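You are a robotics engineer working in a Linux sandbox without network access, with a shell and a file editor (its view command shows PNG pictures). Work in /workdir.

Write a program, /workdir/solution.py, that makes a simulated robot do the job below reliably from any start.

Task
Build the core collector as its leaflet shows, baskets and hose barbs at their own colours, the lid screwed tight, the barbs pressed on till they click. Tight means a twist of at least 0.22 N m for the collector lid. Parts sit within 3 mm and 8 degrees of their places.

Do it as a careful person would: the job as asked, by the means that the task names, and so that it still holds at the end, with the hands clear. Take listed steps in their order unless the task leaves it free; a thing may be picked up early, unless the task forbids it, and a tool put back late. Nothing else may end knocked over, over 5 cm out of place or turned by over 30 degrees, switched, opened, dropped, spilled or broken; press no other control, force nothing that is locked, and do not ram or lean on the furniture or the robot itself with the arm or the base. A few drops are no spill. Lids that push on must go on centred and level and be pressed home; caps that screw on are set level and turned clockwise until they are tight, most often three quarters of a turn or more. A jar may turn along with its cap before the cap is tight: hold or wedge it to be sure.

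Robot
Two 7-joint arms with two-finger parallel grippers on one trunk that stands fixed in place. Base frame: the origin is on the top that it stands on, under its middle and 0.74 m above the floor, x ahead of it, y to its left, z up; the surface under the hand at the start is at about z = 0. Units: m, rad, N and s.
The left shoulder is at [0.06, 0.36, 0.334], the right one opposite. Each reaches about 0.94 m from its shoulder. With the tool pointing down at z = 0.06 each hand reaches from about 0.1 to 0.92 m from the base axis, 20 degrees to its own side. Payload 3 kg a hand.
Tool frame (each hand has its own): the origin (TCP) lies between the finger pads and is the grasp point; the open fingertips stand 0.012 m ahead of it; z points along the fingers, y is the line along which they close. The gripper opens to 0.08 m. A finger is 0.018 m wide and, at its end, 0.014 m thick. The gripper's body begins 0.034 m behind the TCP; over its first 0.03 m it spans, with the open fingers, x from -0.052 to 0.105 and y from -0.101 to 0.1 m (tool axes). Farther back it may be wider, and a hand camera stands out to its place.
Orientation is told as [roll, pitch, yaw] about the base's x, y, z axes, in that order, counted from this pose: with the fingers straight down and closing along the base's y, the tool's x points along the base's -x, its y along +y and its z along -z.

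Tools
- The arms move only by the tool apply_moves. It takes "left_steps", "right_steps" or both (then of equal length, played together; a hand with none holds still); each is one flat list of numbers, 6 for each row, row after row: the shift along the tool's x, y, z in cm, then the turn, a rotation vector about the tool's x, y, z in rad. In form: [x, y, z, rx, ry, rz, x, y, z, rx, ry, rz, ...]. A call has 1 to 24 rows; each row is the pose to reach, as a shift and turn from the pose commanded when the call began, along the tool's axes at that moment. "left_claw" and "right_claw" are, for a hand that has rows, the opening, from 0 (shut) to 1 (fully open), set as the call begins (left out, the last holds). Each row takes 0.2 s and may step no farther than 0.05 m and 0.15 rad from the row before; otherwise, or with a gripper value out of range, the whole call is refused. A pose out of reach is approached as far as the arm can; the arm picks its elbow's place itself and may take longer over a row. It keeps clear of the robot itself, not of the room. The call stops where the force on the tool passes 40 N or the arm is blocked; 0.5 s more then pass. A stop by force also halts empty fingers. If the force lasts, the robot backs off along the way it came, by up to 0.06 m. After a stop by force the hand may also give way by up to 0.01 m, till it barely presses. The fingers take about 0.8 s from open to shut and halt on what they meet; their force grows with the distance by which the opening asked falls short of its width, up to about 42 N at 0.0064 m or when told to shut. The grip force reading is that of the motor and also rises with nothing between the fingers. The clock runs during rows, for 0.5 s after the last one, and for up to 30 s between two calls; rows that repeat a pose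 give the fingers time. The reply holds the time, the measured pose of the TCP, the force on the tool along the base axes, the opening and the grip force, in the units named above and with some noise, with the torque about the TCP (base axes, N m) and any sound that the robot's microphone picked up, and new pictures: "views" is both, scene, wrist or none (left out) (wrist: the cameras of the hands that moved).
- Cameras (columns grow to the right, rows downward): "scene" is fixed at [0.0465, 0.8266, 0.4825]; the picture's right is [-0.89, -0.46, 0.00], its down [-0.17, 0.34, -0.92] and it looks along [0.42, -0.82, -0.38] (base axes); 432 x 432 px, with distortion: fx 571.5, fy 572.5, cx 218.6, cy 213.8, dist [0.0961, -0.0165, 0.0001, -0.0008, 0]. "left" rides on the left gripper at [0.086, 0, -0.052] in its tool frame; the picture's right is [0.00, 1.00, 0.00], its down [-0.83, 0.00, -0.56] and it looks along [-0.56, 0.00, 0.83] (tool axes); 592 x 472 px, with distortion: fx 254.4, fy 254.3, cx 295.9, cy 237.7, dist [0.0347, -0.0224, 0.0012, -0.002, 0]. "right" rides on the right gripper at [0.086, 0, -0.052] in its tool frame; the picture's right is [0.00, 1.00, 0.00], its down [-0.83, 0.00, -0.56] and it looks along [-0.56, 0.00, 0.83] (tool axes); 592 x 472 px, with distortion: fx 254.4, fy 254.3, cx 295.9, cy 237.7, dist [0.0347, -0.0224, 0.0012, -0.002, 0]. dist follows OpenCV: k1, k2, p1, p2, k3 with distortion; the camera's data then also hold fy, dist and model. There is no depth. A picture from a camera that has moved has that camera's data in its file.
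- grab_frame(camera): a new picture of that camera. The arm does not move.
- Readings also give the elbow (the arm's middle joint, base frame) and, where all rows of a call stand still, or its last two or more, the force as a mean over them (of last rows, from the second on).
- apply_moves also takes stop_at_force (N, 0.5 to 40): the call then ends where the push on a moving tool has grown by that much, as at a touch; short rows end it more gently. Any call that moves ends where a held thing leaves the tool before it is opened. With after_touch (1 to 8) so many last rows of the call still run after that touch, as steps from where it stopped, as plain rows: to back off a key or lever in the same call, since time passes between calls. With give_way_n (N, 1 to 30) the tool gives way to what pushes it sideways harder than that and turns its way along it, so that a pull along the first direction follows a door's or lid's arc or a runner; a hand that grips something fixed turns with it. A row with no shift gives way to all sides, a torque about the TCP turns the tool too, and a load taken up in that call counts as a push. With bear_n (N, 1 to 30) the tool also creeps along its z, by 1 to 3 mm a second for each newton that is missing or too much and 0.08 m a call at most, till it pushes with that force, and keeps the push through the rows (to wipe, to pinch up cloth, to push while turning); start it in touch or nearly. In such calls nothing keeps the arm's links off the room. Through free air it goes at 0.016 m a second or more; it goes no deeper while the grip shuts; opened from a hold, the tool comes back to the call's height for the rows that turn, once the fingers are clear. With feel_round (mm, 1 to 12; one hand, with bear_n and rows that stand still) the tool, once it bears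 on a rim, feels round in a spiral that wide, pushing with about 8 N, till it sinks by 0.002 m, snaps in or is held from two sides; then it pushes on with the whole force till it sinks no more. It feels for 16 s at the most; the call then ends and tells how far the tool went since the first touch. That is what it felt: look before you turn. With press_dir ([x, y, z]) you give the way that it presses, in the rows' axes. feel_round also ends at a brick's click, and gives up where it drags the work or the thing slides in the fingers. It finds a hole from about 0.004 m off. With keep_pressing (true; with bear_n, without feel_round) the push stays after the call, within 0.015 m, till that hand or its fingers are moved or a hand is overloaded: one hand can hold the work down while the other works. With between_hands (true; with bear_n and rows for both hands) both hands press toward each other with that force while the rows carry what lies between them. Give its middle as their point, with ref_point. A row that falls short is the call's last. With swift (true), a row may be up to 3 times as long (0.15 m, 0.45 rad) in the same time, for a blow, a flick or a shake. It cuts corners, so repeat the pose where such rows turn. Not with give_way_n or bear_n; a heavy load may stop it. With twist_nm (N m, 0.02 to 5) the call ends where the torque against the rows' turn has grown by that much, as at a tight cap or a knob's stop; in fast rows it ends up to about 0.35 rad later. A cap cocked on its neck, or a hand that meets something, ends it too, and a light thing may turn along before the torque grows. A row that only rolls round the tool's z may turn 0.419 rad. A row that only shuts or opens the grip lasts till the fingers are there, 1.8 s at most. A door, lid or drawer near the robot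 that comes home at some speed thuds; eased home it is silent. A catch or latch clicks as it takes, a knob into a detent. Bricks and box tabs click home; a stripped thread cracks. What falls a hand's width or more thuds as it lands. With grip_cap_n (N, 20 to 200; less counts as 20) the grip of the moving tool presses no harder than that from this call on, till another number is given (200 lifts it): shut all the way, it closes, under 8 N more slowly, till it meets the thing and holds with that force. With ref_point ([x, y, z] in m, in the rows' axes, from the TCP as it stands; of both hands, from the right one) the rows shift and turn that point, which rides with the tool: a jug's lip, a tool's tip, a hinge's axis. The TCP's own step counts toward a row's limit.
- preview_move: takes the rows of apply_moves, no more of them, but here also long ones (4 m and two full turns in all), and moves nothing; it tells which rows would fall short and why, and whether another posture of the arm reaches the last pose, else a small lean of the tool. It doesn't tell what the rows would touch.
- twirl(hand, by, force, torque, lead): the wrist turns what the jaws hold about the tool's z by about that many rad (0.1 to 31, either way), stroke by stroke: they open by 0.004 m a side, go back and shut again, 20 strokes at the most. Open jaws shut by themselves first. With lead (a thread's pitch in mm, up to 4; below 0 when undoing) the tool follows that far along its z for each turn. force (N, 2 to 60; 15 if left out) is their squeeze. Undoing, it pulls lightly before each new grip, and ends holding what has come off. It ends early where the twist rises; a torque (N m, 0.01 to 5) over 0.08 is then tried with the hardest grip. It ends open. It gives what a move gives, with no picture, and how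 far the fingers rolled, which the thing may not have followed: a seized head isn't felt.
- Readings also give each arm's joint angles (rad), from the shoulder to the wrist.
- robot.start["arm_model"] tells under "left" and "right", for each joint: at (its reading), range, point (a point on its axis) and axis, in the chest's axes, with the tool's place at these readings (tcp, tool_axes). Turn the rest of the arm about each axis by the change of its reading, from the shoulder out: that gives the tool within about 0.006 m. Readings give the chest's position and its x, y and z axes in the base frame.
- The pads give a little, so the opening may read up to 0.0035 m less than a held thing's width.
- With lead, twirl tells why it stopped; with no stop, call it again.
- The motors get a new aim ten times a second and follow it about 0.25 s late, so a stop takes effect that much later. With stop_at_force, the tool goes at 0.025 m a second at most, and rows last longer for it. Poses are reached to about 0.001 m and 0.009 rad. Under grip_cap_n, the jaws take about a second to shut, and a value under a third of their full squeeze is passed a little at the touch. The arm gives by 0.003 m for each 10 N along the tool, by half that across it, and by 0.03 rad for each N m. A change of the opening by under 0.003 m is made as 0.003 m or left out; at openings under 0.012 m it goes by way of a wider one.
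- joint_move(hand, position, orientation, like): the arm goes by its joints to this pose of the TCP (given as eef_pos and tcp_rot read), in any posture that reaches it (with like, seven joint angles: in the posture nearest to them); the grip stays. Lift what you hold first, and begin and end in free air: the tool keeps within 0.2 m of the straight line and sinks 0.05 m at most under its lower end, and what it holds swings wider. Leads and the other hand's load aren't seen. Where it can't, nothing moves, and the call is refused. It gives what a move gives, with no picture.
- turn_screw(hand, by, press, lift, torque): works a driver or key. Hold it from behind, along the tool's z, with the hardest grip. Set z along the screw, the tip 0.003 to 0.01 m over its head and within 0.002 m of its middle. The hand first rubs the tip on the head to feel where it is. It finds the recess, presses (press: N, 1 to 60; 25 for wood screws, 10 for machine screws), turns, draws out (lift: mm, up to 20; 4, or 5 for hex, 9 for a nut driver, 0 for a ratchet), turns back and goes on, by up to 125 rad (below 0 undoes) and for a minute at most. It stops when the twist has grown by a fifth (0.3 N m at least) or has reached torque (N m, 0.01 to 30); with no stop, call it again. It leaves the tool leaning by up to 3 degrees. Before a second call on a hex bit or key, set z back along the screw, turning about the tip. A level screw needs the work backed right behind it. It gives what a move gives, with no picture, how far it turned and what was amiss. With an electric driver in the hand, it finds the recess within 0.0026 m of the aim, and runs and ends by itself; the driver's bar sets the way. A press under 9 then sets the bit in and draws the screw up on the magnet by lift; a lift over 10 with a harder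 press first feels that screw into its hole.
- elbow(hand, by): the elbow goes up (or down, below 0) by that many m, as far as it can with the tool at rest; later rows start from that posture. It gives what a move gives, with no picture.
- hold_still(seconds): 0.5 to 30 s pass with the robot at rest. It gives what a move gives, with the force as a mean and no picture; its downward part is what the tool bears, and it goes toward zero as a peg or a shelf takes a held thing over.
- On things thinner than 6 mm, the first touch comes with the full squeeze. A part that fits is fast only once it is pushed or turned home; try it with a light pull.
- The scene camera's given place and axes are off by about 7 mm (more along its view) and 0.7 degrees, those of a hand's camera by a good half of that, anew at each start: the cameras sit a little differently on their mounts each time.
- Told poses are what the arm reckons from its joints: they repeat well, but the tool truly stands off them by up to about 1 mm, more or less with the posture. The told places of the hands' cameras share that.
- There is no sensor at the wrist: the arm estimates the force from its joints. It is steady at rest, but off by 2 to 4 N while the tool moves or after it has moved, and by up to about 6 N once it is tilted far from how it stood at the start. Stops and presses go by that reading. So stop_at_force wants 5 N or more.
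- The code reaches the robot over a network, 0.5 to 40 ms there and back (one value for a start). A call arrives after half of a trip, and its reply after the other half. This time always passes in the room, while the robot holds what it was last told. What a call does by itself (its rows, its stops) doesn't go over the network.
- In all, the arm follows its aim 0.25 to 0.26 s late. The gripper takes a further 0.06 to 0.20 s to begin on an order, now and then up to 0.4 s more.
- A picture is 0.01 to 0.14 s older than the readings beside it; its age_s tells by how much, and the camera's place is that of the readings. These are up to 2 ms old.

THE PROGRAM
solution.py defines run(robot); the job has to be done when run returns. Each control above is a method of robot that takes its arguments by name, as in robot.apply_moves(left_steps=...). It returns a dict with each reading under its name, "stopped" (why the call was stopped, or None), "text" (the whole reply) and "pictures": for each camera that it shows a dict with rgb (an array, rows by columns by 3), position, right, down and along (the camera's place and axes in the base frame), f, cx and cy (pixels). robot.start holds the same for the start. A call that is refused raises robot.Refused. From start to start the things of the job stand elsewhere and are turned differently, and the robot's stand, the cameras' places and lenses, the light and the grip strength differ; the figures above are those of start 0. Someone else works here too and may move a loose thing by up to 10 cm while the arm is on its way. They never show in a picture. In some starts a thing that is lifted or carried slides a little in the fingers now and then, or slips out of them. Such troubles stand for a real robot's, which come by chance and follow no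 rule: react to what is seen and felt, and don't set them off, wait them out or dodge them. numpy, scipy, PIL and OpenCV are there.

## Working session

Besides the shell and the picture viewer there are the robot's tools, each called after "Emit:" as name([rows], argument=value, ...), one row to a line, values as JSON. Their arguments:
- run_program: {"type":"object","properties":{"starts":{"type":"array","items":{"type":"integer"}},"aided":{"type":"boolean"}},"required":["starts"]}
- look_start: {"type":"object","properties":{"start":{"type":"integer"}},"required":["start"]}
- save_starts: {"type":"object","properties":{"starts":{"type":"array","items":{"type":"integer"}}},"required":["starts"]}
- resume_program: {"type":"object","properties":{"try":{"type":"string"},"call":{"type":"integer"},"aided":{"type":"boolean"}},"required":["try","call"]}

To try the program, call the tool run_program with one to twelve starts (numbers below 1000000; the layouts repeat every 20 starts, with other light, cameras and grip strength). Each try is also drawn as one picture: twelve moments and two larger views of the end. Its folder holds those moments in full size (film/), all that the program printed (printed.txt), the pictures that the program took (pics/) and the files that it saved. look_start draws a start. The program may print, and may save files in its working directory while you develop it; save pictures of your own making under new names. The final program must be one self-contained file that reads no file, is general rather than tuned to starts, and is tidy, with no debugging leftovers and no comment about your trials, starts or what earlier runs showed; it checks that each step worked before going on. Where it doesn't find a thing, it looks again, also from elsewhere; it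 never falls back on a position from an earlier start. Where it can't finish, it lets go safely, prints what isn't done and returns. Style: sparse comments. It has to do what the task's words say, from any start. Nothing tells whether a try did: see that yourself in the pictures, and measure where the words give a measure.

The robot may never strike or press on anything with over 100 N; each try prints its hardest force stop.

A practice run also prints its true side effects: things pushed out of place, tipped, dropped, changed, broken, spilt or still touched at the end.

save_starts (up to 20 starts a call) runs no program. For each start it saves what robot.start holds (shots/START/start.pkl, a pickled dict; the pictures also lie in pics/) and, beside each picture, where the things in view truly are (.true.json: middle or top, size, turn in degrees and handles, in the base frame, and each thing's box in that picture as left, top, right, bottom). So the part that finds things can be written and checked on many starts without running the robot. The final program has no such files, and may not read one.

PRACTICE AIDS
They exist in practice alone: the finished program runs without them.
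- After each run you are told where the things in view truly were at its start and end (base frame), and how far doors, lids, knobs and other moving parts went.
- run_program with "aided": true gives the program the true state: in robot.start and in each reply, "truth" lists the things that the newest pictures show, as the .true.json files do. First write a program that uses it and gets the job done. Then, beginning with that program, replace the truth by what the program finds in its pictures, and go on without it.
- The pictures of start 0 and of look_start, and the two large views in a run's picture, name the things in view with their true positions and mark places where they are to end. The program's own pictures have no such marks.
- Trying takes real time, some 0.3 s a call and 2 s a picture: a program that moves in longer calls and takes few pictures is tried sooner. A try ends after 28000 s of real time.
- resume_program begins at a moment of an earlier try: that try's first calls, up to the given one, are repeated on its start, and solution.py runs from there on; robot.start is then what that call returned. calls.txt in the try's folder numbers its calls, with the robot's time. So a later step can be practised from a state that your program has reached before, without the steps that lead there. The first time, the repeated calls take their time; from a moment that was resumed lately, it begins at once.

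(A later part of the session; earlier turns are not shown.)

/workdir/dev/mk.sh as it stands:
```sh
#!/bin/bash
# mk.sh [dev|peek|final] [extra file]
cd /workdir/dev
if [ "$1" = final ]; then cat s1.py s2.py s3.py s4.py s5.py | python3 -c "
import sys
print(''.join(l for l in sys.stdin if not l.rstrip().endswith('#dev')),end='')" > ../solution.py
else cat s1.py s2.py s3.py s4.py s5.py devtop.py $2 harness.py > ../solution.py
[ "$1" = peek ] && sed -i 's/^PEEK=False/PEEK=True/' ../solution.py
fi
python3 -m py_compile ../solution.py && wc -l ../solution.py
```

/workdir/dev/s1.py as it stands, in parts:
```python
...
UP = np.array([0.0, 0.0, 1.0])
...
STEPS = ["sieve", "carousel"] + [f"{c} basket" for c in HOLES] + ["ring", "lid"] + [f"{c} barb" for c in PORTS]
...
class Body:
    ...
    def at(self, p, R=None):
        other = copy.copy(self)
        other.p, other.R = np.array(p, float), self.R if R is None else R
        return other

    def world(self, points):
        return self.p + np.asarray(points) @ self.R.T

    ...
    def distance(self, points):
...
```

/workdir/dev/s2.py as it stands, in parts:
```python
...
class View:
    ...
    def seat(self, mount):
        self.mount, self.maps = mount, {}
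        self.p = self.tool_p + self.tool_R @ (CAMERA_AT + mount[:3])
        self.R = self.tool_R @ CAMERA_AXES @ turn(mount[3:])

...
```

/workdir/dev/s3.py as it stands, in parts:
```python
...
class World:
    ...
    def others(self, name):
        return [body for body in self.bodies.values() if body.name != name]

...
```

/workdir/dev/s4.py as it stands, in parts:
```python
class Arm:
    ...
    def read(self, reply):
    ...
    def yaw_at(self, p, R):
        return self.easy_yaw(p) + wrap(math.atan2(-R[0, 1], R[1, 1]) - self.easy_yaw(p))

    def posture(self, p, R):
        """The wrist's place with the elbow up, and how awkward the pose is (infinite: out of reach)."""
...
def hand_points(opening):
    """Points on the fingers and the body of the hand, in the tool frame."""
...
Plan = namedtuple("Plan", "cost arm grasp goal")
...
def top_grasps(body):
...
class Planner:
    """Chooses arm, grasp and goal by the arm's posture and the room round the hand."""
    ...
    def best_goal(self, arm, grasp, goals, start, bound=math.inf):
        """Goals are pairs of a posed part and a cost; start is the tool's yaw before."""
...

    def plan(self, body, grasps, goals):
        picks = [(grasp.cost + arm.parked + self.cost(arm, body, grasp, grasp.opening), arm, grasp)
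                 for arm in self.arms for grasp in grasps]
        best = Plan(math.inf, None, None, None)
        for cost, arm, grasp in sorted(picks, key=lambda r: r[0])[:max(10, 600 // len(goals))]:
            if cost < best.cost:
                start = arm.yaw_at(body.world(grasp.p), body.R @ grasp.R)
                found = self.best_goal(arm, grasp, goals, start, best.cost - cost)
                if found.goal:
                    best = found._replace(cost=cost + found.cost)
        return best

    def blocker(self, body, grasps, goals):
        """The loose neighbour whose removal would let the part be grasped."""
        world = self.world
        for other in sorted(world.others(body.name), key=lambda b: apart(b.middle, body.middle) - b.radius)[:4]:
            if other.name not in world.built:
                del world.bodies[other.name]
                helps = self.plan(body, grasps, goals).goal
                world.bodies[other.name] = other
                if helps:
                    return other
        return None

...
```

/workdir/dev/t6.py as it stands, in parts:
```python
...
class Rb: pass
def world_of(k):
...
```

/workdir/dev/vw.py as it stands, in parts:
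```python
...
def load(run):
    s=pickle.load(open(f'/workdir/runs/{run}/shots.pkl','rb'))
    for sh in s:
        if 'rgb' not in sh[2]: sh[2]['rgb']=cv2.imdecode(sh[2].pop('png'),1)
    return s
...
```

```bash
cd /workdir/dev; cat s5.py devtop.py harness.py lg.py sh.py t6.py t7.py tl.py
```

```text
STATIONS = ((0.40, 0.20, 0.0), (0.36, 0.34, 0.4), (0.42, 0.18, -0.8))
# Shifts and turns to try when a part does not go in at once.
SEEK = [(0.0, 0.0, 0.0)] + [(r, a + k * math.pi / 6, (0.0, 0.09, -0.09)[i % 3] * k)
                            for k, r in enumerate((0.0012, 0.0022)) for i, a in enumerate(angles(6))]


class Job:
    def __init__(self, robot):
        self.arms = [Arm(robot, side) for side in ("left", "right")]
        self.arm = self.arms[1]
        self.world = World()
        self.planner = Planner(self.world, self.arms)
        self.hints = []

    def use(self, arm):
        for other in self.arms:
            if other is not arm:
                other.park()
        arm.unpark()
        self.arm = arm

    def overview(self, x, y, yaw):
        middle = self.world.ground.middle[1] / 2 if self.world.ground else 0.0
        for arm in self.arms:
            arm.rise(0.2, 0.035)
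        for arm in sorted(self.arms, key=lambda a: a.sign * a.p[1]):
            arm.unpark()
            arm.move([x, middle + arm.sign * y, 0.31], tool_axes(arm.sign * yaw, 0.36), step=0.045)
        return [arm.look() for arm in self.arms]

    def calibrate(self, arm):
        """Finds how the camera sits on the hand, from four views of the empty cup."""
        self.use(arm)
        cup, views = self.world["cup"], []
        for swing, past, z, pitch in ((0.0, 0.0, 0.15, 0.5), (-1.2, 0.02, 0.14, 0), (0.3, 0.02, 0.14, 0), (1.8, 0.02, 0.14, 0)):
            yaw = arm.bearing(cup.p) - arm.sign * swing
            arm.move(at_height(cup.p + past * heading(yaw), z), tool_axes(yaw, pitch))
            views.append(arm.look())
        for shift in sorted(itertools.product((0, -0.007, 0.007), repeat=3), key=np.linalg.norm):
            for view in views:
                view.seat(np.r_[shift, 0, 0, 0])
            found = fit(cup, views, (0.006, 0.006, 0, 0, 0, 0), reaches=(14, 10, 7, 5, 3, 2, 2),
                        mount_spread=(0.005,) * 3 + (0.008,) * 3)
            note("calib", arm.side, found.body, views[0].mount * 1e3, found.support)  #dev
            if found.support > 0.85:
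                arm.mount, self.world.bodies["cup"] = views[0].mount, found.body
                return
        raise Trouble("the views of the cup do not agree")

    def prepare(self, station):
        views = self.overview(*station)
        for arm, view in zip(self.arms, views):
            arm.gain = white_balance(view)
            view.balance(arm.gain)
        if not any(self.world.follow("cup", [view]) for view in sorted(views, key=lambda v: abs(v.p[1]))):
            raise Trouble("the cup is not to be seen")
        for arm, view in zip(self.arms, views):
            self.calibrate(arm)
            view.seat(arm.mount)
        for name in SEARCH_ORDER:
            if name in (SEARCH_ORDER[0], SEARCH_ORDER[4]):
                self.world.ground = Ground(views, self.world.bodies.values())
            self.world.search(name, views)

    def survey(self, wanted):
        """Looks the whole place over again, from further stations while the wanted part is missing."""
        world = self.world
        loose = [name for name in SEARCH_ORDER if name not in world.built]
        before = {name: world.bodies.pop(name) for name in loose if name in world.bodies}
        for station in STATIONS:
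            views = self.overview(*station)
            anchored = world.follow("lid" if "lid" in world.built else "cup", views)
            for name, body in before.items():
                if name not in world.bodies and name != wanted:
                    world.confirm(body, views)
            for name in loose:
                if name not in world.bodies:
                    world.search(name, views, [b for b in [*before.values(), *self.hints] if b.name == name])
            if anchored and wanted in world.bodies:
                return

    def travel(self, p, R, opening=None):
        """Goes up, over everything and down to the pose."""
        arm = self.arm
        hand = hand_points(round(opening or arm.width, 3))
        if arm.held:
            hand = np.vstack([hand, arm.held.world(arm.held.skin())])
        name = arm.held.name if arm.held else None
        for z in np.arange(max(p[2], 0.13), 0.26, 0.02):
            way = arm.path(at_height(p, z), R, 0.03, 0.3)
            if all(self.planner.room(at_height(q, z) + hand @ S.T, name) > 0.015 for q, S in way[:-1]):
                break
        arm.rise(z)
        arm.move(at_height(p, z), R, opening=opening)
        arm.move(p, R, step=0.02)

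    def approach(self, name, grasps, goals, may_clear):
        """Hovers over the part until a close look bears out the plan."""
        world = self.world
        for _ in range(4):
            body = world[name]
            plan = self.planner.plan(body, grasps(body), goals(body))
            if not plan.goal:
                blocker = may_clear and self.planner.blocker(body, grasps(body), goals(body))
                if not blocker:
                    raise Trouble("there is no room to grasp it")
                self.set_down(self.take(blocker.name, top_grasps, self.planner.resting_goals, False).goal)
                continue
            note("plan", body, plan.arm.side, round(plan.cost, 1), plan.grasp.p * 1e3, plan.grasp.opening, "goal", plan.goal.p * 1e3)  #dev
            self.use(plan.arm)
            p = body.world(plan.grasp.p)
            tops = [b.world(b.skin())[:, 2].max() for b in world.bodies.values() if apart(b.p, p) < b.radius + 0.05]
            self.travel(at_height(p, max(p[2] + 0.04, max(tops) + 0.03, 0.085)), body.R @ plan.grasp.R, plan.grasp.opening)
            tag("near " + name)  #dev
            views = [self.arm.look()]
            if not (world.confirm(body, views) or world.search(name, views)):
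                raise Trouble("it is not where it was")
            if apart(world[name].middle, body.middle) < 0.006 and np.linalg.norm(turn_of(world[name].R @ body.R.T)) < 0.2:
                return plan
        raise Trouble("it is seen somewhere else each time")

    def take(self, name, grasps, goals, may_clear=True):
        plan = self.approach(name, grasps, goals, may_clear)
        arm, body = self.arm, self.world[name]
        p, R = body.world(plan.grasp.p), body.R @ plan.grasp.R
        if arm.sink(p + 0.01 * UP, R, step=0.004, force=8) > 0.004 or arm.sink(p, R, step=0.002) > 0.003:
            raise Trouble("something is in the fingers' way")
        arm.grip(0.0)
        if abs(arm.width - KINDS[body.kind].width) > 0.0035:
            raise Trouble("the fingers did not close on it")
        arm.hold(body.at(body.p + (arm.p - p) @ R[:, 1] * R[:, 1]))
        del self.world.bodies[name]
        self.hints = [body]
        arm.move(arm.p + 0.03 * UP, step=0.008)
        return plan

    def check_hold(self, view):
        """Refits the part in the hand, allowing for a slide where it does not lie as it did."""
        arm, body = self.arm, self.arm.carried()
        twist = 0.03 if body.wide and body.kind != "sieve" else 0.0
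        fits = [fit(body, [view], spread, self.world.others(body.name), arm.R, arm.p, reaches) for spread, reaches in (
            ((0.001, 0.0005, 0.001, 0.015, 0.025, twist), (6, 4, 3, 2, 2)),
            ((0.004, 0.001, 0.008, 0.05, 0.15, 5 * twist), (24, 16, 10, 6, 4, 2, 2)))]
        found = fits[fits[1].support > fits[0].support + 0.08]
        note("hold", found.body, [round(f.support, 2) for f in fits], round(found.seen, 2), (found.body.p - body.p) @ arm.R * 1e3)  #dev
        if found.support < 0.4:
            raise Trouble("it does not lie in the fingers as it should")
        arm.hold(found.body)

    def let_go(self):
        arm, body = self.arm, self.arm.carried()
        arm.held, self.hints = None, [body]
        self.world.bodies[body.name] = body
        arm.grip(KINDS[body.kind].release)
        arm.move(arm.p + 0.025 * UP, step=0.006)

    def set_down(self, goal):
        arm = self.arm
        p, R = arm.pose_for(goal)
        self.travel(p + 0.04 * UP, R)
        arm.sink(p + 0.008 * UP, R, step=0.004, force=8)
        arm.sink(p - 0.0005 * UP, R, step=0.001, force=6)
        self.let_go()
        self.world.bodies[goal.name] = self.world.at_rest(self.world[goal.name])

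    def stand_up(self, name):
        body, planner = self.world[name], self.planner
        if planner.plan(body, steep_grasps(body), planner.standing_goals(body)).cost > 4:
            self.set_down(self.take(name, top_grasps, planner.lying_goals).goal)
        self.set_down(self.take(name, steep_grasps, planner.standing_goals).goal)

    def line_up(self, plan):
        """Looks at the collector and at the part in hand; gives the goal as it then stands."""
        arm, world, goal = self.arm, self.world, plan.goal
        anchor = {"basket": "carousel", "barb": "lid"}.get(goal.kind, "cup")
        entry = KINDS[goal.kind].entry
        for _ in range(3):
            seat = world.seat(goal.name)
            p, R = arm.pose_for(goal.at(at_height(goal.p, max(entry, 0.066) + 0.02)))
            self.travel(p - 0.045 * goal.wide * unit(at_height(R[:, 0], 0.0)), R)
            tag("off " + goal.name)  #dev
            views = [arm.look()]
            self.check_hold(views[0])
            if not world.follow(anchor, views):
                raise Trouble(f"the {anchor} is not where it was")
            if apart(world.seat(goal.name).p, seat.p) < 0.006:
                break
            goal = self.planner.best_goal(arm, plan.grasp, self.planner.seats(goal), arm.yaw_at(arm.p, arm.R)).goal
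            if not goal:
                raise Trouble("its place can't be reached with this grasp")
        goal = goal.at(at_height(world.seat(goal.name).p, goal.p[2]))
        arm.move(*arm.pose_for(goal.at(at_height(goal.p, max(entry, 0.066) + 0.02))), step=0.015)
        arm.sink(*arm.pose_for(goal.at(at_height(goal.p, entry + 0.01))), step=0.004, force=8)
        tag("over " + goal.name)  #dev
        views.append(arm.look())
        self.check_hold(views[1])
        if not goal.wide:
            world.follow(anchor, views)
        return goal.at(at_height(world.seat(goal.name).p, goal.p[2]))

    def insert(self, goal, home):
        """Lowers the part until its foot is below the height home, feeling round where it lands on an edge."""
        arm, entry = self.arm, KINDS[goal.kind].entry
        depth = goal.p[2] - (0.007 if goal.kind == "ring" else 0.001)
        for reach, way, twist in SEEK:
            aim = goal.at(goal.p + reach * heading(way), spin(twist * (goal.kind == "carousel")) @ goal.R)
            for gap in (0.006, 0.004, 0.002):
                arm.attempt(*arm.pose_for(aim.at(at_height(aim.p, entry + gap))), step=0.002, stop_at_force=8)
            note("entry", arm.carried(), "aim", aim.p * 1e3); peek(arm)  #dev
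            arm.sink(*arm.pose_for(aim.at(at_height(aim.p, depth))))
            entry = arm.carried().p[2]
            note("sunk", arm.carried(), arm.force); peek(arm)  #dev
            if entry < home:
                return
            arm.move(arm.p + 0.005 * UP, step=0.002)
        raise Trouble("it does not go in")

    def screw(self):
        """Turns the lid clockwise, stroke by stroke, until it has twice stopped the wrist."""
        arm = self.arm
        self.world.bodies["lid"], arm.held = arm.carried(), None
        low, turned, stops = arm.easy_yaw(arm.p) - 1.6, 0.0, 0
        while stops < 2:
            if turned > LID_TURN + 4:
                raise Trouble("the lid does not get tight")
            yaw, slow = arm.yaw_at(arm.p, arm.R), stops or turned > LID_TURN - 0.5
            stroke = min(yaw - low, 0.7 if slow else LID_TURN - 0.4 - turned)
            free = arm.attempt(arm.p - LID_LEAD * stroke * UP, spin(-stroke) @ arm.R, swing=0.03 if slow else 0.1, twist_nm=0.3)
            stroke = yaw - arm.yaw_at(arm.p, arm.R)
            turned += stroke
            stops = 0 if free else 1 if stroke > 0.2 else stops + 1
            note("stroke", round(math.degrees(turned)), free, stops, arm.force); peek(arm, "lid", "cup")  #dev
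            if not free or yaw - stroke < low + 0.3:
                arm.grip(KINDS["lid"].release)
                back = math.radians(36) * math.floor((low + 3.3 - yaw + stroke) / math.radians(36)) * (yaw - stroke < low + 0.8)
                if stops < 2:
                    arm.move(arm.p, spin(back) @ arm.R, swing=0.3)
                    arm.grip(0.0)
        lid = self.world["lid"]
        self.world.bodies["lid"] = lid.at(at_height(lid.p, KINDS["lid"].seat - 0.005), spin(-turned) @ righted(lid.R))
        arm.move(arm.p + 0.025 * UP, step=0.006)

    def press(self):
        """Pushes the held barb down until it clicks."""
        arm = self.arm
        for force in (28, 33):
            arm.attempt(arm.p - 0.014 * UP, step=0.0008, stop_at_force=force)
            note("pressed", arm.carried(), arm.force, arm.heard)  #dev
            arm.move(arm.p + max(0.0, arm.force[2] - 3) * 0.0003 * UP, step=0.002)
            if arm.heard:
                return
        raise Trouble("the barb does not click")

    def is_home(self, name):
        """Checks in a picture that the part sits where it belongs."""
        arm, world, body = self.arm, self.world, self.world[name]
        seat = world.seat(name)
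        seat = seat.at(at_height(seat.p, seat.p[2] - {"lid": 0.005, "barb": 0.001}.get(seat.kind, 0.0)), righted(body.R))
        self.travel(at_height(seat.p - 0.02 * seat.wide * unit(at_height(arm.R[:, 0], 0.0)), max(0.125, arm.p[2])), arm.R)
        tag("done " + name)  #dev
        views = [arm.look()]
        home, free = world.slide(seat, views, 0.0015), world.slide(seat, views, 0.003, 0.004, 0.15)
        note("check", home.body, round(home.support, 2), round(home.seen, 2), "free", free.body, round(free.support, 2))  #dev
        good = home.support > max(FOUND, free.support - 0.15) and apart(home.body.p, seat.p) < 0.0028
        world.bodies[name] = home.body if good else free.body
        return good

    def install(self, name):
        if self.world[name].fallen:
            self.stand_up(name)
        goal = self.line_up(self.take(name, top_grasps, self.planner.seats))
        self.arm.heard = ""
        self.insert(goal, {"ring": 0.06, "lid": 0.0535, "barb": 0.089}.get(goal.kind, goal.p[2] + 0.003))
        if goal.kind == "barb":
            self.press()
        if goal.kind == "lid":
            self.screw()
        else:
            self.let_go()
        if not self.is_home(name):
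            raise Trouble("it does not sit right")
        self.world.built.append(name)

    def free_hands(self):
        """Puts down what is held and brings the hand up."""
        arm = self.arm
        try:
            if arm.held:
                arm.rise(0.15, 0.006)
                body, held = arm.carried(), arm.held
                grasp = Grasp(-held.p @ held.R, held.R.T, 0.0, 0.0)
                goal = self.planner.best_goal(arm, grasp, self.planner.resting_goals(body), arm.yaw_at(arm.p, arm.R)).goal
                self.set_down(goal or self.hints[0])
        except Trouble as trouble:
            print(f"Putting down: {trouble}.")
        arm.held = None
        arm.grip(min(0.08, arm.width + 0.006))
        arm.attempt(at_height(arm.p, max(arm.p[2], 0.16)), step=0.008)

    def insist(self, label, step, tries):
        for count in range(tries):
            try:
                return step(count)
            except Trouble as trouble:
                print(f"{label}: {trouble}.")
                note("TROUBLE", label, trouble)  #dev
                self.free_hands()
        raise Trouble(f"{label} failed {tries} times")

    def build(self):
        self.insist("first look", lambda count: self.prepare(STATIONS[count % len(STATIONS)]), 4)
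        for name in STEPS:
            def step(count):
                if count or name not in self.world.bodies:
                    self.survey(name)
                self.install(name)
            self.insist(name, step, 6)


def run(robot):
    job = Job(robot)
    try:
        job.build()
        print("The collector is built.")
    except (Trouble, robot.Refused) as trouble:
        print(f"Stopped: {trouble}. Not done: {', '.join(name for name in STEPS if name not in job.world.built)}.")
    job.arm.attempt(at_height(job.arm.p, max(job.arm.p[2], 0.25)))


_NAMES={'collector cup':'cup','sieve disc':'sieve','basket carousel':'carousel','seal ring':'ring','collector lid':'lid','vacuum hose barb':'blue barb','probe hose barb':'green barb',**{c+' core basket':c+' basket' for c in HOLES}}
_LONG={v:k for k,v in _NAMES.items()}
def _show(x):
    if isinstance(x, Body):
        s=f"{x.name}({x.p[0]*1e3:.1f},{x.p[1]*1e3:.1f},{x.p[2]*1e3:.1f} t{math.degrees(x.tilt):.0f}"
        if x.kind in KEYED: s+=f" y{math.degrees(math.atan2(x.R[1,0],x.R[0,0])):.0f}"
        t=TAP.T.get(_LONG[x.name])
        if t:
            h={'sieve':.022,'basket':.046,'lid':.054,'barb':.033}.get(x.kind,x.height)
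            e=(x.p+x.R[:,2]*h/2-t['centre'])*1e3
            s+=f" |e {e[0]:.1f},{e[1]:.1f},{e[2]:.1f} T{t['tilt']}"+(f" Y{(t['yaw']+270)%360-180:.0f}" if x.kind in KEYED+('cup',) else '')
        return s+")"
    if isinstance(x, np.ndarray): return "["+",".join(f"{v:.1f}" for v in x.ravel())+"]"
    if isinstance(x, list): return "["+",".join(str(v) for v in x)+"]"
    return str(round(x,3)) if isinstance(x,float) else str(x)
def note(*a): TAP.note(*[_show(x) for x in a])
def tag(t): TAP.tag=t
PEEK=False
def peek(arm,*names):
    if PEEK and TAP.T:
        TAP.tag='peek'; arm.robot.grab_frame(camera=arm.side)
        if arm.held: note("peek",arm.carried())
        for n in names: t=TAP.T[_LONG[n]]; note("true",n,t['centre'],t['yaw'],t['tilt'])


import pickle as _pickle, time as _time, traceback as _tb
class _Tap:
    def __init__(s, robot):
        s._r = robot; s.start = robot.start; s.Refused = robot.Refused
        s.shots = []; s.last = robot.start; s.tag = ""; s.n = 0; s.lines = []
        s.T = {t["name"]: t for t in robot.start.get("truth", [])}
    def note(s, *a):
        s.lines.append("   # " + " ".join(str(x) for x in a))
    def __getattr__(s, name):
        f = getattr(s._r, name)
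        def call(*a, **k):
            s.n += 1
            brief = {x: (round(v, 4) if isinstance(v, float) else v) for x, v in k.items() if not x.endswith("_steps")}
            try:
                r = f(*a, **k)
            except Exception as e:
                s.lines.append(f"{s.n} {name} {brief} RAISED {e}")
                raise
            s.T.update({t["name"]: t for t in r.get("truth") or []})
            if "left_eef_pos" in r:
                s.last = r
                for side in ("left", "right"):
                    if side + "_steps" in k or k.get("hand") == side:
                        rows = len(k.get(side + "_steps", [])) // 6
                        s.lines.append(f"{s.n} t{r['t']:.1f} {name} {side} rows{rows} {brief} p{r[side+'_eef_pos']} r{r[side+'_tcp_rot']} F{r[side+'_ft_force']} M{r[side+'_moment']} w{r[side+'_width']} g{r[side+'_grasp_force']} q{[round(x,1) for x in r[side+'_joint angles']]}")
                txt = [l for l in r["text"].split("\n") if l and not l.startswith(("left_", "right_", "t:", "chest"))]
                if txt and txt != ["Done."]: s.lines.append("      > " + " | ".join(txt)[:700])
            for cam, pic in (r.get("pictures") or {}).items():
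                s.lines.append(f"{s.n} picture {len(s.shots)} {cam} {s.tag}")
                s.shots.append((s.tag, cam, pic, {x: v for x, v in s.last.items() if x not in ("pictures", "truth")}, dict(s.T)))
            return r
        return call
_inner = run
def run(robot):
    tap = _Tap(robot)
    global TAP
    TAP = tap
    try:
        _inner(tap)
    except Exception:
        tap.lines.append(_tb.format_exc()); print(_tb.format_exc()[-600:])
    finally:
        open("log.txt", "w").write("\n".join(tap.lines) + "\n")
        for sh in tap.shots:
            sh[2]["png"] = cv2.imencode(".png", sh[2]["rgb"])[1]
        _pickle.dump([(a, b, {k: v for k, v in c.items() if k != "rgb"}, d, e) for a, b, c, d, e in tap.shots], open("shots.pkl", "wb"))
import sys,re
run=sys.argv[1]; a=int(sys.argv[2]) if len(sys.argv)>2 else 0; b=int(sys.argv[3]) if len(sys.argv)>3 else 10**9
pat=sys.argv[4] if len(sys.argv)>4 else None
n=0
for l in open(f'/workdir/runs/{run}/log.txt'):
    m=re.match(r'(\d+) ',l)
    if m: n=int(m.group(1))
    if not a<=n<=b: continue
    l=l.rstrip().replace('apply_moves ','').replace(', ',',').replace("'","").replace('{} ','').replace('right','R').replace('left','L')
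    l=re.sub(r"\w joints allow a turn about the tools z of: \[[^]]*\]( \| )?",'',l)
    l=re.sub(r"name: [a-z ]*,|size: \[[^]]*\],",'',l)
    l=l.replace('the force on the tool changed by as much as was asked; the commanded pose now lies on the rows line,as far along as the tool got','TOUCH')
    l=re.sub(r'stops so far: \d+,the hardest at \d+ N( \| )?','',l)
    if l.strip()=='>': continue
    if pat and not re.search(pat,l): continue
    print(l[:420])
from vw import *
run=sys.argv[1]; ids=[int(x) for x in sys.argv[2].split(',')]
cols=int(sys.argv[3]) if len(sys.argv)>3 else 3
k=float(sys.argv[4]) if len(sys.argv)>4 else 1
box=[int(x) for x in sys.argv[5].split(',')] if len(sys.argv)>5 else [0,0,592,472]
s=load(run)
sheet([bgr(s[i][2])[box[1]:box[3],box[0]:box[2]] for i in ids],cols,'/workdir/v/a.png',scale=k,rot=True,labels=[f'{i} {s[i][0]}' for i in ids])
from tl import *
class Rb: pass
def world_of(k):
    s=load(f'005_start{k}'); ML,MR=pickle.load(open(f'/workdir/v/m{k}.pkl','rb'))
    V=[view(x,ML if x[1]=='left' else MR) for x in s[:2]]
    for v in V: v.balance(white_balance(v))
    W=World()
    W.follow('cup',V)
    for n in SEARCH_ORDER:
        if n in('carousel','yellow basket'): W.ground=Ground(V,W.bodies.values())
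        W.search(n,V)
    return W
def desc(b,pl):
    if pl.goal is None: return 'NONE'
    a=pl.arm; g=pl.grasp; o=''
    for x,op in ((b,g.opening),(pl.goal,KINDS[b.kind].release)):
        p,R=x.world(g.p),x.R@g.R
        o+=f' ({p[0]*100:.0f},{p[1]*100:.0f},{p[2]*1e3:.0f}) y{math.degrees(a.yaw_at(p,R)-a.bearing(p)):.0f} l{math.degrees(math.asin(R[2,0])):.0f} r{P.room(p+hand_points(op)@R.T,b.name)*1e3:.1f} s{a.posture(p,R)[1]:.1f}'
    return f'{a.side[0]} c{pl.cost:.1f} o{g.opening*1e3:.0f}'+o
for k in map(int,sys.argv[1:]):
    f=f'/workdir/v/w{k}.pkl'
    W=world_of(k)
    rb=Rb(); rb.start=pickle.load(open(f'/workdir/shots/{k}/start.pkl','rb')); arms=[Arm(rb,'left'),Arm(rb,'right')]; arms[0].parked=True
    P=Planner(W,arms); print('start',k)
    def do(n,gr,goals,tag=''):
        t=time.time(); b=W[n]; pl=P.plan(b,gr,goals); (pl.cost>3.2 and not (tag=='direct' and not pl.goal) or tag=='lay') and print(' ',n,tag,desc(b,pl),f't{time.time()-t:.1f}')
        if pl.goal:
            for a in arms: a.parked=a is not pl.arm
        return pl
    for n in STEPS:
        if W[n].tilt>.8:
            lean=math.radians(13)
            pl=do(n,steep_grasps(W[n]),P.standing_goals(W[n]),'direct')
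            if not pl.goal or pl.cost>6:
                pl=do(n,top_grasps(W[n]),P.lying_goals(W[n]),'lay')
                if not pl.goal: print('blocker',P.blocker(W[n],top_grasps(W[n]),P.lying_goals(W[n])).name); break
                W.bodies[n]=pl.goal
                pl=do(n,steep_grasps(W[n]),P.standing_goals(W[n]),'stand')
            W.bodies[n]=W.at_rest(pl.goal)
        pl=do(n,top_grasps(W[n]),P.seats(W[n]))
        b=W.seat(n); W.bodies[n]=b.at(b.p-(.005*UP if n=='lid' else 0)); W.built.append(n)
exec(open('t6.py').read().split("for k in map(int")[0])
k=int(sys.argv[1]); n=sys.argv[2]
W=world_of(k)
rb=Rb(); rb.start=pickle.load(open(f'/workdir/shots/{k}/start.pkl','rb')); arms=[Arm(rb,'left'),Arm(rb,'right')]
P=Planner(W,arms)
for m in STEPS[:10]:
    b=W.seat(m); W.bodies[m]=b.at(b.p-(.005*UP if m=='lid' else 0)); W.built.append(m)
b=W[n]; print(b.p,math.degrees(b.pointing),W['blue barb'].p,W['green barb'].p)
for g in top_grasps(b):
    p,R=b.world(g.p),b.R@g.R; pts=p+hand_points(g.opening)@R.T
    d={o.name:o.distance(pts).min() for o in W.others(n)}; d['behind']=W.ground.behind(pts).min(); d['rack']=W.ground.distance(pts[:32]).min()
    if g.opening<.025: print(f'{g.cost:.1f}',np.round(R[2],2),[round(a.posture(p,R)[1],1) for a in arms],{k:round(v*1e3,1) for k,v in d.items() if v<.004})
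import sys,os,glob,time
sys.path.insert(0,'/workdir/dev')
from vw import *
np.set_printoptions(precision=2,suppress=True,linewidth=200)
exec(''.join(open(f'/workdir/dev/{f}').read() for f in ('s1.py','s2.py','s3.py','s4.py') if os.path.exists(f'/workdir/dev/{f}')))
def note(*a): pass
NAMES={'collector cup':'cup','sieve disc':'sieve','basket carousel':'carousel','seal ring':'ring','collector lid':'lid','vacuum hose barb':'blue barb','probe hose barb':'green barb',**{c+' core basket':c+' basket' for c in HOLES}}
def truth(T):
    out={}
    for n,t in T.items():
        if n in NAMES:
            b=Body(NAMES[n]); R=spin(math.radians(t['yaw']+90))
            b=b.at(np.array(t['centre'])-[0,0,{'sieve':.022,'basket':.046,'lid':.054,'barb':.033}.get(b.kind,b.height)/2],R); b.true=t; out[b.name]=b
    return out
def view(sh,mount=np.zeros(6),gain=np.ones(3)):
    r=sh[3]; s=sh[1]
    return View(sh[2],np.array(r[s+'_eef_pos']),Rotation.from_euler('xyz',r[s+'_tcp_rot']).as_matrix()@DOWNWARD,r[s+'_width'],mount,gain)
def draw(v,bodies,others=(),k=3,box=None,reach=2,pad=14):
    ms=[m for b in bodies for m in match_edges(v,b,[o for o in others if o.name!=b.name],reach)]
    own=[(b,m) for b in bodies for m in match_edges(v,b,[o for o in others if o.name!=b.name],reach)]
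    im=cv2.cvtColor(np.clip(v.rgb,0,255).astype(np.uint8),cv2.COLOR_RGB2BGR)
    c,_=cv2.findContours(v.open,cv2.RETR_LIST,cv2.CHAIN_APPROX_NONE); cv2.drawContours(im,c,-1,(255,255,0),1)
    if box is None:
        u=np.vstack([v.project(b.world(b.skin())) for b in bodies]); box=np.clip(np.r_[u.min(0)-pad,u.max(0)+pad],0,[580,460,592,472]).astype(int)
    x0,y0,x1,y1=box
    if k>20: k=k/max(x1-x0,y1-y0)
    im=cv2.resize(im[y0:y1,x0:x1],None,fx=k,fy=k,interpolation=cv2.INTER_CUBIC)
    for b,m in own:
        u=v.project(b.world(m.points)); ok=m.found&(abs(np.sum((u-m.pixels)*m.normals,1))<1)
        for q,o in zip((u-[x0,y0]+.5)*k-.5,ok): cv2.circle(im,(int(round(q[0])),int(round(q[1]))),1,(255,255,255) if o else (255,0,255),-1)
    return cv2.rotate(im,cv2.ROTATE_180)
MS=(.005,.005,.005,.008,.008,.008)
def calib(shs,cup):
    V=[view(s) for s in shs]; best=None
    for g in sorted(itertools.product((0,-.007,.007),repeat=3),key=np.linalg.norm):
        for v in V: v.seat(np.r_[g,0,0,0])
        f=fit(cup,V,(.006,.006,0,0,0,0),reaches=(14,10,7,5,3,2,2),mount_spread=MS)
        if best is None or f.support>best[1].support: best=(V[0].mount,f)
        if f.support>.85: break
    return best[0],best[1],V
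def setup3():
    s=load('005_start3'); m,f,V=calib(s[2:6],truth(s[-1][4])['cup'])
    return m,gain_of([x for x in s[:2] if x[1]=='right'][0])
def gain_of(sh):
    v=view(sh); g=np.array([[x,y,0.008] for x in np.linspace(.22,.45,30) for y in np.linspace(-.18,.18,50)])
    g=g[v.shows(g)]; u=v.project(g).astype(int)
    return BOARD_RGB/np.median(v.rgb[u[:,1],u[:,0]],0)
```

```bash
cd /workdir/dev; cat t8.py; python3 t6.py 13; python3 t8.py 13 2>&1 | tail -30; nproc; ls ../runs
```

```text
from tl import *
def proj(p,P):
    R=np.array([p['right'],p['down'],p['along']]); q=(P-p['position'])@R.T
    return cv2.projectPoints(q,np.zeros(3),np.zeros(3),np.array([[p['f'],0,p['cx']],[0,p['fy'],p['cy']],[0,0,1]]),np.array(p['dist'],float))[0][:,0]
C=[]
for k in range(20):
    r=pickle.load(open(f'/workdir/shots/{k}/start.pkl','rb')); pic=r['pictures']['scene']
    for s in('left','right'):
        p=np.array(r[s+'_eef_pos']); R=Rotation.from_euler('xyz',r[s+'_tcp_rot']).as_matrix()@DOWNWARD
        c=proj(pic,(p-0.05*R[:,2]+.02*R[:,0])[None])[0]
        if 60<c[0]<372 and 45<c[1]<372: C.append((np.linalg.norm(p-pic['position']),k,s,pic,p,R,c))
C.sort(key=lambda c:c[0]); print([(round(c[0],2),c[1],c[2],np.round(unit(c[4]-c[3]['position']),1)) for c in C])
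ims=[]
for d,k,s,pic,p,R,c in C[:3]+C[-1:]:
    k=3; x0,y0=np.clip(c-110,0,432-220).astype(int)
    im=cv2.resize(bgr(pic)[y0:y0+220,x0:x0+220],None,fx=k,fy=k,interpolation=cv2.INTER_CUBIC)
    def poly(P,col): cv2.polylines(im,[((proj(pic,p+np.array(P)@R.T)-[x0,y0])*k).astype(np.int32)],True,col,1)
    for z in (-.034,-.064): poly([[-.052,-.101,z],[.105,-.101,z],[.105,.101,z],[-.052,.101,z]],(0,255,255))
    poly([[-.02,-.101,-.034],[.02,-.101,-.034],[.02,.101,-.034],[-.02,.101,-.034]],(0,0,255))
    poly([[0,.04,.012],[0,-.04,.012],[.086,0,-.052]],(0,255,0))
    ims.append(im)
sheet(ims,2,'/workdir/v/a.png')
start 13
  lid  r c5.5 o48 (43,-31,58) y-81 l0 r20.0 s1.3 (27,-10,102) y63 l0 r19.8 s1.8 t0.0
  blue barb lay r c2.0 o30 (46,-10,21) y-56 l0 r20.0 s0.0 (33,9,21) y0 l0 r20.0 s0.0 t0.4
  blue barb  NONE t0.5
[(np.float64(0.65), 8, 'right', array([ 0.5,  0.8, -0.4])), (np.float64(0.69), 16, 'left', array([ 0.6, -0.8, -0. ])), (np.float64(0.71), 11, 'left', array([ 0.7, -0.7, -0.2])), (np.float64(0.72), 17, 'left', array([ 0.6, -0.7, -0.2])), (np.float64(0.79), 0, 'left', array([ 0.6, -0.8, -0.2])), (np.float64(1.07), 6, 'left', array([ 0.6, -0.8, -0.3])), (np.float64(1.07), 13, 'left', array([ 0.5,  0.9, -0. ])), (np.float64(1.07), 16, 'right', array([ 0.5, -0.9, -0.1])), (np.float64(1.08), 10, 'left', array([ 0.4,  0.9, -0.2])), (np.float64(1.09), 4, 'right', array([ 0.4, -0.9, -0.1])), (np.float64(1.1), 14, 'right', array([ 0.5, -0.9, -0. ])), (np.float64(1.12), 5, 'right', array([ 0.6, -0.8, -0. ])), (np.float64(1.18), 12, 'left', array([ 0.6, -0.7, -0.3])), (np.float64(1.19), 1, 'right', array([ 0.4, -0.9,  0. ])), (np.float64(1.22), 19, 'right', array([ 0.5, -0.9,  0. ])), (np.float64(1.48), 6, 'right', array([ 0.5, -0.9, -0.2])), (np.float64(1.49), 15, 'right',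 array([ 0.6,  0.8, -0.1])), (np.float64(1.6), 12, 'right', array([ 0.5, -0.9, -0.2])), (np.float64(1.83), 15, 'left', array([ 0.4,  0.9, -0.1]))]
2
002_start0
003_start0
004_start1
004_start6
005_start0
005_start10
005_start11
005_start13
005_start15
005_start17
005_start18
005_start2
005_start3
005_start4
005_start7
005_start8
006_start3
007_start3
008_start3
009_start3
010_start3
011_start3
012_start3
```

```bash
cd /workdir/dev; cat > t9.py <<'EOF'
exec(open('t6.py').read().split("for k in map(int")[0])
k=13
W=world_of(k)
rb=Rb(); rb.start=pickle.load(open(f'/workdir/shots/{k}/start.pkl','rb')); arms=[Arm(rb,'left'),Arm(rb,'right')]
P=Planner(W,arms)
for m in STEPS[:11]:
    b=W.seat(m); W.bodies[m]=b.at(b.p-(.005*UP if m=='lid' else 0)); W.built.append(m)
print(W['lid'].p, np.degrees(np.arctan2(W['lid'].R[1,0],W['lid'].R[0,0])))
b=W.seat('blue barb'); print(b.p, W['green barb'].p)
for g in top_grasps(b):
    if g.opening<.025 : continue
    p,R=b.world(g.p),b.R@g.R; pts=p+hand_points(.026)@R.T
    d={o.name:o.distance(pts).min() for o in W.others('blue barb')}
    if g.cost<.1: print(f'{g.cost:.1f}',np.round(R[:,0],2),[round(a.posture(p,R)[1],1) for a in arms],{k:round(v*1e3,1) for k,v in d.items() if v<.004})
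EOF
python3 t9.py
```

```text
[ 0.27 -0.1   0.05] 0.0
[ 0.27 -0.15  0.08] [ 0.27 -0.05  0.08]
0.0 [-1.  0.  0.] [0.2, inf] {'lid': np.float64(2.2)}
0.0 [-0.97 -0.26  0.  ] [1.1, inf] {'lid': np.float64(0.7)}
0.0 [-0.87 -0.5   0.  ] [2.9, inf] {'lid': np.float64(2.2)}
0.0 [-0.71 -0.71  0.  ] [inf, inf] {}
0.0 [-0.5  -0.87  0.  ] [inf, inf] {}
0.0 [-0.26 -0.97  0.  ] [inf, inf] {}
0.0 [-0. -1.  0.] [inf, inf] {}
0.0 [ 0.26 -0.97  0.  ] [3.0, inf] {}
0.0 [ 0.5  -0.87  0.  ] [1.1, inf] {}
0.0 [ 0.71 -0.71  0.  ] [0.2, inf] {}
0.0 [ 0.87 -0.5   0.  ] [0.0, inf] {'lid': np.float64(2.2)}
0.0 [ 0.97 -0.26  0.  ] [0.0, inf] {'lid': np.float64(0.7)}
0.0 [ 1. -0.  0.] [0.0, inf] {'lid': np.float64(2.2)}
0.0 [0.97 0.26 0.  ] [0.0, inf] {'lid': np.float64(0.7)}
0.0 [0.87 0.5  0.  ] [0.0, inf] {'lid': np.float64(2.2)}
0.0 [0.71 0.71 0.  ] [0.0, inf] {}
0.0 [0.5  0.87 0.  ] [0.0, inf] {}
0.0 [0.26 0.97 0.  ] [0.0, inf] {}
0.0 [0. 1. 0.] [0.0, inf] {}
0.0 [-0.26  0.97  0.  ] [0.0, inf] {}
0.0 [-0.5   0.87  0.  ] [0.0, inf] {}
0.0 [-0.71  0.71  0.  ] [0.0, inf] {}
0.0 [-0.87  0.5   0.  ] [0.0, inf] {'lid': np.float64(2.2)}
0.0 [-0.97  0.26  0.  ] [0.0, inf] {'lid': np.float64(0.7)}
```

```bash
cd /workdir/dev; python3 - <<'EOF'
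s=open('s4.py').read()
old=s[s.index("    def plan(self, body, grasps, goals):"):s.index("    def blocker(self")]
new='''    def plan(self, body, grasps, goals):
        best = Plan(math.inf, None, None, None)
        for arm in sorted(self.arms, key=lambda a: a.parked):
            picks = [(grasp.cost + arm.parked + self.cost(arm, body, grasp, grasp.opening), grasp) for grasp in grasps]
            for cost, grasp in sorted(picks, key=lambda r: r[0])[:max(8, 600 // max(1, len(goals)))]:
                if cost < best.cost:
                    start = arm.yaw_at(body.world(grasp.p), body.R @ grasp.R)
                    found = self.best_goal(arm, grasp, goals, start, best.cost - cost)
                    if found.goal:
                        best = found._replace(cost=cost + found.cost)
        return best

'''
s=s.replace(old,new)
open('s4.py','w').write(s)
EOF
python3 t6.py 0 2 3 4 8 10 11 13 15 17 18; ./mk.sh peek
```

```text
start 0
  lid  r c4.8 o48 (43,-24,58) y50 l0 r20.0 s0.1 (27,0,102) y168 l0 r19.8 s0.8 t0.0
  green barb lay r c3.0 o30 (46,-5,23) y-53 l14 r11.1 s0.0 (36,-20,23) y0 l14 r20.0 s0.0 t0.5
  blue barb lay l c2.3 o30 (46,5,21) y16 l0 r20.0 s0.0 (32,-20,21) y-84 l0 r20.0 s0.0 t0.4
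start 2
  green barb lay r c3.6 o30 (45,-5,21) y86 l0 r5.8 s0.0 (32,22,21) y87 l0 r20.0 s0.0 t0.5
  blue barb lay r c3.4 o30 (44,2,23) y-21 l14 r11.7 s0.0 (32,22,23) y87 l14 r20.0 s0.0 t0.5
start 3
  lid  r c4.7 o48 (43,-20,58) y51 l0 r20.0 s0.1 (27,-0,102) y168 l0 r19.8 s0.8 t0.0
start 4
  lid  r c4.7 o48 (42,-21,58) y49 l-0 r20.0 s0.1 (27,-0,102) y168 l0 r19.8 s0.8 t0.0
  green barb lay r c4.0 o30 (45,-0,21) y98 l0 r3.7 s0.0 (33,22,21) y87 l0 r20.0 s0.0 t0.4
start 8
  lid  l c5.1 o48 (42,-30,58) y-191 l0 r20.0 s3.6 (27,-10,102) y-1 l0 r19.8 s0.0 t0.0
  green barb lay l c3.2 o30 (46,-13,21) y8 l0 r4.4 s0.0 (32,-29,21) y-97 l0 r20.0 s0.0 t0.4
  blue barb lay r c2.3 o30 (44,-4,21) y-30 l0 r10.3 s0.0 (35,10,21) y81 l0 r20.0 s0.0 t0.4
start 10
  lid  l c5.3 o48 (40,-27,58) y-57 l0 r20.0 s0.0 (27,-5,101) y81 l0 r19.8 s1.0 t0.0
  blue barb lay l c3.3 o30 (43,-4,21) y-128 l0 r14.0 s0.0 (35,16,21) y0 l0 r20.0 s1.0 t0.5
start 11
  lid  r c4.4 o48 (43,-15,58) y43 l0 r20.0 s0.0 (27,5,102) y165 l0 r19.8 s0.6 t0.0
start 13
  lid  r c5.5 o48 (43,-31,58) y-81 l0 r20.0 s1.3 (27,-10,102) y63 l0 r19.8 s1.8 t0.0
  blue barb lay r c2.0 o30 (46,-10,21) y-56 l0 r20.0 s0.0 (33,9,21) y0 l0 r20.0 s0.0 t0.4
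  blue barb  l c3.5 o30 (27,10,26) y-9 l10 r20.0 s0.0 (27,-15,101) y7 l10 r7.2 s0.0 t1.0
start 15
  lid  r c4.2 o48 (42,-24,58) y-88 l0 r20.0 s1.8 (27,-0,102) y54 l0 r19.8 s0.0 t0.0
  green barb lay r c5.2 o23 (44,-2,23) y46 l0 r4.3 s0.0 (32,22,23) y87 l0 r20.0 s0.0 t0.3
start 17
  sieve  r c6.8 o40 (27,41,27) y1 l-14 r20.0 s0.5 (27,10,42) y70 l-19 r9.6 s0.0 t0.2
  carousel  l c3.8 o40 (42,38,30) y24 l10 r16.0 s0.0 (27,10,64) y-24 l10 r10.9 s0.1 t0.1
start 18
1328 ../solution.py
```

Emit:
run_program(starts=[3], aided=true)

```text
start 3: the program ran to its end; ended at 80 s after 37 calls; force stops 0; side effects: core sieve is still touched; picture: runs/013_start3/film.png
truly, at the start (base frame, m): sieve disc middle [0.259, 0.178, 0.019], turned -66.0 degrees; basket carousel middle [0.415, 0.215, 0.02], turned -55.0 degrees; red core basket middle [0.39, -0.02, 0.031], turned -90.0 degrees; orange core basket middle [0.39, 0.1, 0.031], turned -90.0 degrees; yellow core basket middle [0.433, -0.105, 0.031], turned 97.0 degrees; green core basket middle [0.39, 0.06, 0.031], turned -90.0 degrees; blue core basket middle [0.39, -0.06, 0.031], turned -90.0 degrees; purple core basket middle [0.39, 0.02, 0.031], turned -90.0 degrees; seal ring middle [0.27, -0.168, 0.012], turned -102.0 degrees; collector lid middle [0.425, -0.205, 0.035], turned -90.0 degrees; vacuum hose barb middle [0.45, 0.03, 0.025], turned -90.0 degrees; probe hose barb middle [0.45, -0.03, 0.025], turned -90.0 degrees; core collector leaflet middle [0.62, 0.0, 0.133], turned -90.0 degrees; grey sorting bin middle [0.6, -0.395, 0.028], turned -90.0 degrees; yellow sorting bin middle [0.6, 0.395, 0.028], turned -90.0 degrees; teal sorting bin middle [0.6, -0.55, 0.028], turned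 -90.0 degrees
truly, at the end (base frame, m): sieve disc middle [0.308, 0.022, 0.098], turned -66.0 degrees; basket carousel middle [0.415, 0.215, 0.02], turned -55.0 degrees; red core basket middle [0.39, -0.02, 0.031], turned -90.0 degrees; yellow core basket middle [0.433, -0.105, 0.031], turned 97.0 degrees; green core basket middle [0.39, 0.06, 0.031], turned -90.0 degrees; blue core basket middle [0.39, -0.06, 0.031], turned -90.0 degrees; purple core basket middle [0.39, 0.02, 0.031], turned -90.0 degrees; seal ring middle [0.27, -0.168, 0.012], turned -102.0 degrees; collector lid middle [0.425, -0.205, 0.035], turned -90.0 degrees; vacuum hose barb middle [0.45, 0.03, 0.025], turned -90.0 degrees; probe hose barb middle [0.45, -0.03, 0.025], turned -90.0 degrees; collector cup middle [0.27, 0.0, 0.038], turned -90.0 degrees; core collector board middle [0.345, 0.0, 0.009], turned -90.0 degrees; core collector leaflet middle [0.62, 0.0, 0.133], turned -90.0 degrees; blue sorting bin middle [0.6, 0.55, 0.028], turned -90.0 degrees
 "solution.py", line 1231, in insist
    return step(count)
  File "solution.py", line 1244, in step
    self.install(name)
    ~~~~~~~~~~~~^^^^^^
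  File "solution.py", line 1199, in install
    goal = self.line_up(self.take(name, top_grasps, self.planner.seats))
  File "solution.py", line 1111, in line_up
    self.check_hold(views[0])
    ~~~~~~~~~~~~~~~^^^^^^^^^^
  File "solution.py", line 1072, in check_hold
    found = fits[fits[1].support > fits[0].support + 0.08]
            ~~~~^^^^^^^^^^^^^^^^^^^^^^^^^^^^^^^^^^^^^^^^^^
TypeError: list indices must be integers or slices, not numpy.bool
```

```bash
cd /workdir/dev; sed -i 's/found = fits\[fits\[1\].support > fits\[0\].support + 0.08\]/found = fits[1] if fits[1].support > fits[0].support + 0.08 else fits[0]/' s5.py; ./mk.sh peek; python3 lg.py 013_start3 0 100 '#|>' | head -60
```

```text
1328 ../solution.py
   # follow cup(274.1,0.4,8.0 t0 |e 4.1,0.4,0.0 T0 Y0) 0.99 0.65
   # calib L cup(269.5,0.8,8.0 t0 |e -0.5,0.8,0.0 T0 Y0) [1.8,2.6,-5.0,1.9,6.3,0.0] 0.997
   # calib R cup(269.5,0.3,8.0 t0 |e -0.5,0.3,0.0 T0 Y0) [1.5,-0.6,2.6,4.2,4.7,-3.8] 0.999
   # best carousel(413.2,215.0,9.4 t0 y35 |e -1.8,-0.1,0.9 T0 Y35) 1.0
   # best sieve(257.5,178.0,8.0 t0 |e -1.5,0.0,0.0 T0) 1.0
   # best lid(424.6,-204.0,8.0 t0 y2 |e -0.4,1.0,0.0 T0 Y0) 0.69
   # best ring(269.8,-167.6,8.0 t0 |e -0.2,0.4,0.0 T0) 0.99
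   # best yellow basket(432.1,-104.2,8.0 t0 |e -0.9,0.8,-0.0 T0) 0.96
   # best orange basket(389.1,100.1,8.0 t0 |e -0.9,0.1,-0.0 T0) 0.81
   # best red basket(389.2,-19.5,8.0 t0 |e -0.8,0.5,-0.0 T0) 0.81
   # best purple basket(389.0,19.6,8.0 t0 |e -1.0,-0.4,-0.0 T0) 0.83
   # best blue basket(389.8,-59.6,8.0 t0 |e -0.2,0.4,-0.0 T0) 0.77
   # best green basket(390.2,59.6,8.0 t0 |e 0.2,-0.4,-0.0 T0) 0.8
   # best green barb(449.2,-29.1,8.0 t0 |e -0.8,0.9,-0.5 T0) 0.84
   # best blue barb(448.5,30.8,8.0 t0 |e -1.5,0.8,-0.5 T0) 0.74
   # plan sieve(257.5,178.0,8.0 t0 |e -1.5,0.0,0.0 T0) R 1.5 [0.0,0.0,19.5] 0.04 goal [269.5,0.3,20.0]
   # best sieve(258.5,178.6,8.0 t0 |e -0.5,0.6,0.0 T0) 1.0
    found = fits[fits[1].support > fits[0].support + 0.08]
```

Emit:
run_program(starts=[3], aided=true)

```text
start 3: the program ran to its end; ended at 546 s after 365 calls; force stops 0; side effects: none; picture: runs/014_start3/film.png
truly, at the start (base frame, m): sieve disc middle [0.259, 0.178, 0.019], turned -66.0 degrees; basket carousel middle [0.415, 0.215, 0.02], turned -55.0 degrees; red core basket middle [0.39, -0.02, 0.031], turned -90.0 degrees; orange core basket middle [0.39, 0.1, 0.031], turned -90.0 degrees; yellow core basket middle [0.433, -0.105, 0.031], turned 97.0 degrees; green core basket middle [0.39, 0.06, 0.031], turned -90.0 degrees; blue core basket middle [0.39, -0.06, 0.031], turned -90.0 degrees; purple core basket middle [0.39, 0.02, 0.031], turned -90.0 degrees; seal ring middle [0.27, -0.168, 0.012], turned -102.0 degrees; collector lid middle [0.425, -0.205, 0.035], turned -90.0 degrees; vacuum hose barb middle [0.45, 0.03, 0.025], turned -90.0 degrees; probe hose barb middle [0.45, -0.03, 0.025], turned -90.0 degrees; core collector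 leaflet middle [0.62, 0.0, 0.133], turned -90.0 degrees; grey sorting bin middle [0.6, -0.395, 0.028], turned -90.0 degrees; yellow sorting bin middle [0.6, 0.395, 0.028], turned -90.0 degrees; teal sorting bin middle [0.6, -0.55, 0.028], turned -90.0 degrees
truly, at the end (base frame, m): sieve disc middle [0.27, 0.0, 0.031], turned -71.0 degrees; basket carousel middle [0.271, 0.0, 0.054], turned -88.0 degrees; red core basket middle [0.272, -0.036, 0.047], turned -89.0 degrees; orange core basket middle [0.303, -0.016, 0.047], turned -90.0 degrees; yellow core basket middle [0.301, 0.02, 0.047], turned 98.0 degrees; green core basket middle [0.39, 0.06, 0.031], turned -90.0 degrees; blue core basket middle [0.24, 0.017, 0.048], turned -92.0 degrees; purple core basket middle [0.241, -0.018, 0.047], turned -135.0 degrees; seal ring middle [0.27, -0.168, 0.012], turned -102.0 degrees; collector lid middle [0.425, -0.205, 0.035], turned -90.0 degrees; vacuum hose barb middle [0.45, 0.03, 0.025], turned -90.0 degrees; probe hose barb middle [0.45, -0.03, 0.025], turned -90.0 degrees; collector cup middle [0.271, 0.001, 0.038], turned -90.0 degrees; core collector board middle [0.345, 0.0, 0.009], turned -90.0 degrees; core collector leaflet middle [0.62, 0.0, 0.133], turned -90.0 degrees; blue sorting bin middle [0.6, 0.55, 0.028], turned -90.0 degrees
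sieve: it does not sit right.
blue basket: it does not sit right.
blue basket: the blue basket is not to be seen.
blue basket: it is not where it was.
blue basket: it is not where it was.
blue basket: it is not where it was.
blue basket: there is no room to grasp it.
Stopped: blue basket failed 6 times. Not done: blue basket, green basket, ring, lid, green barb, blue barb.
```

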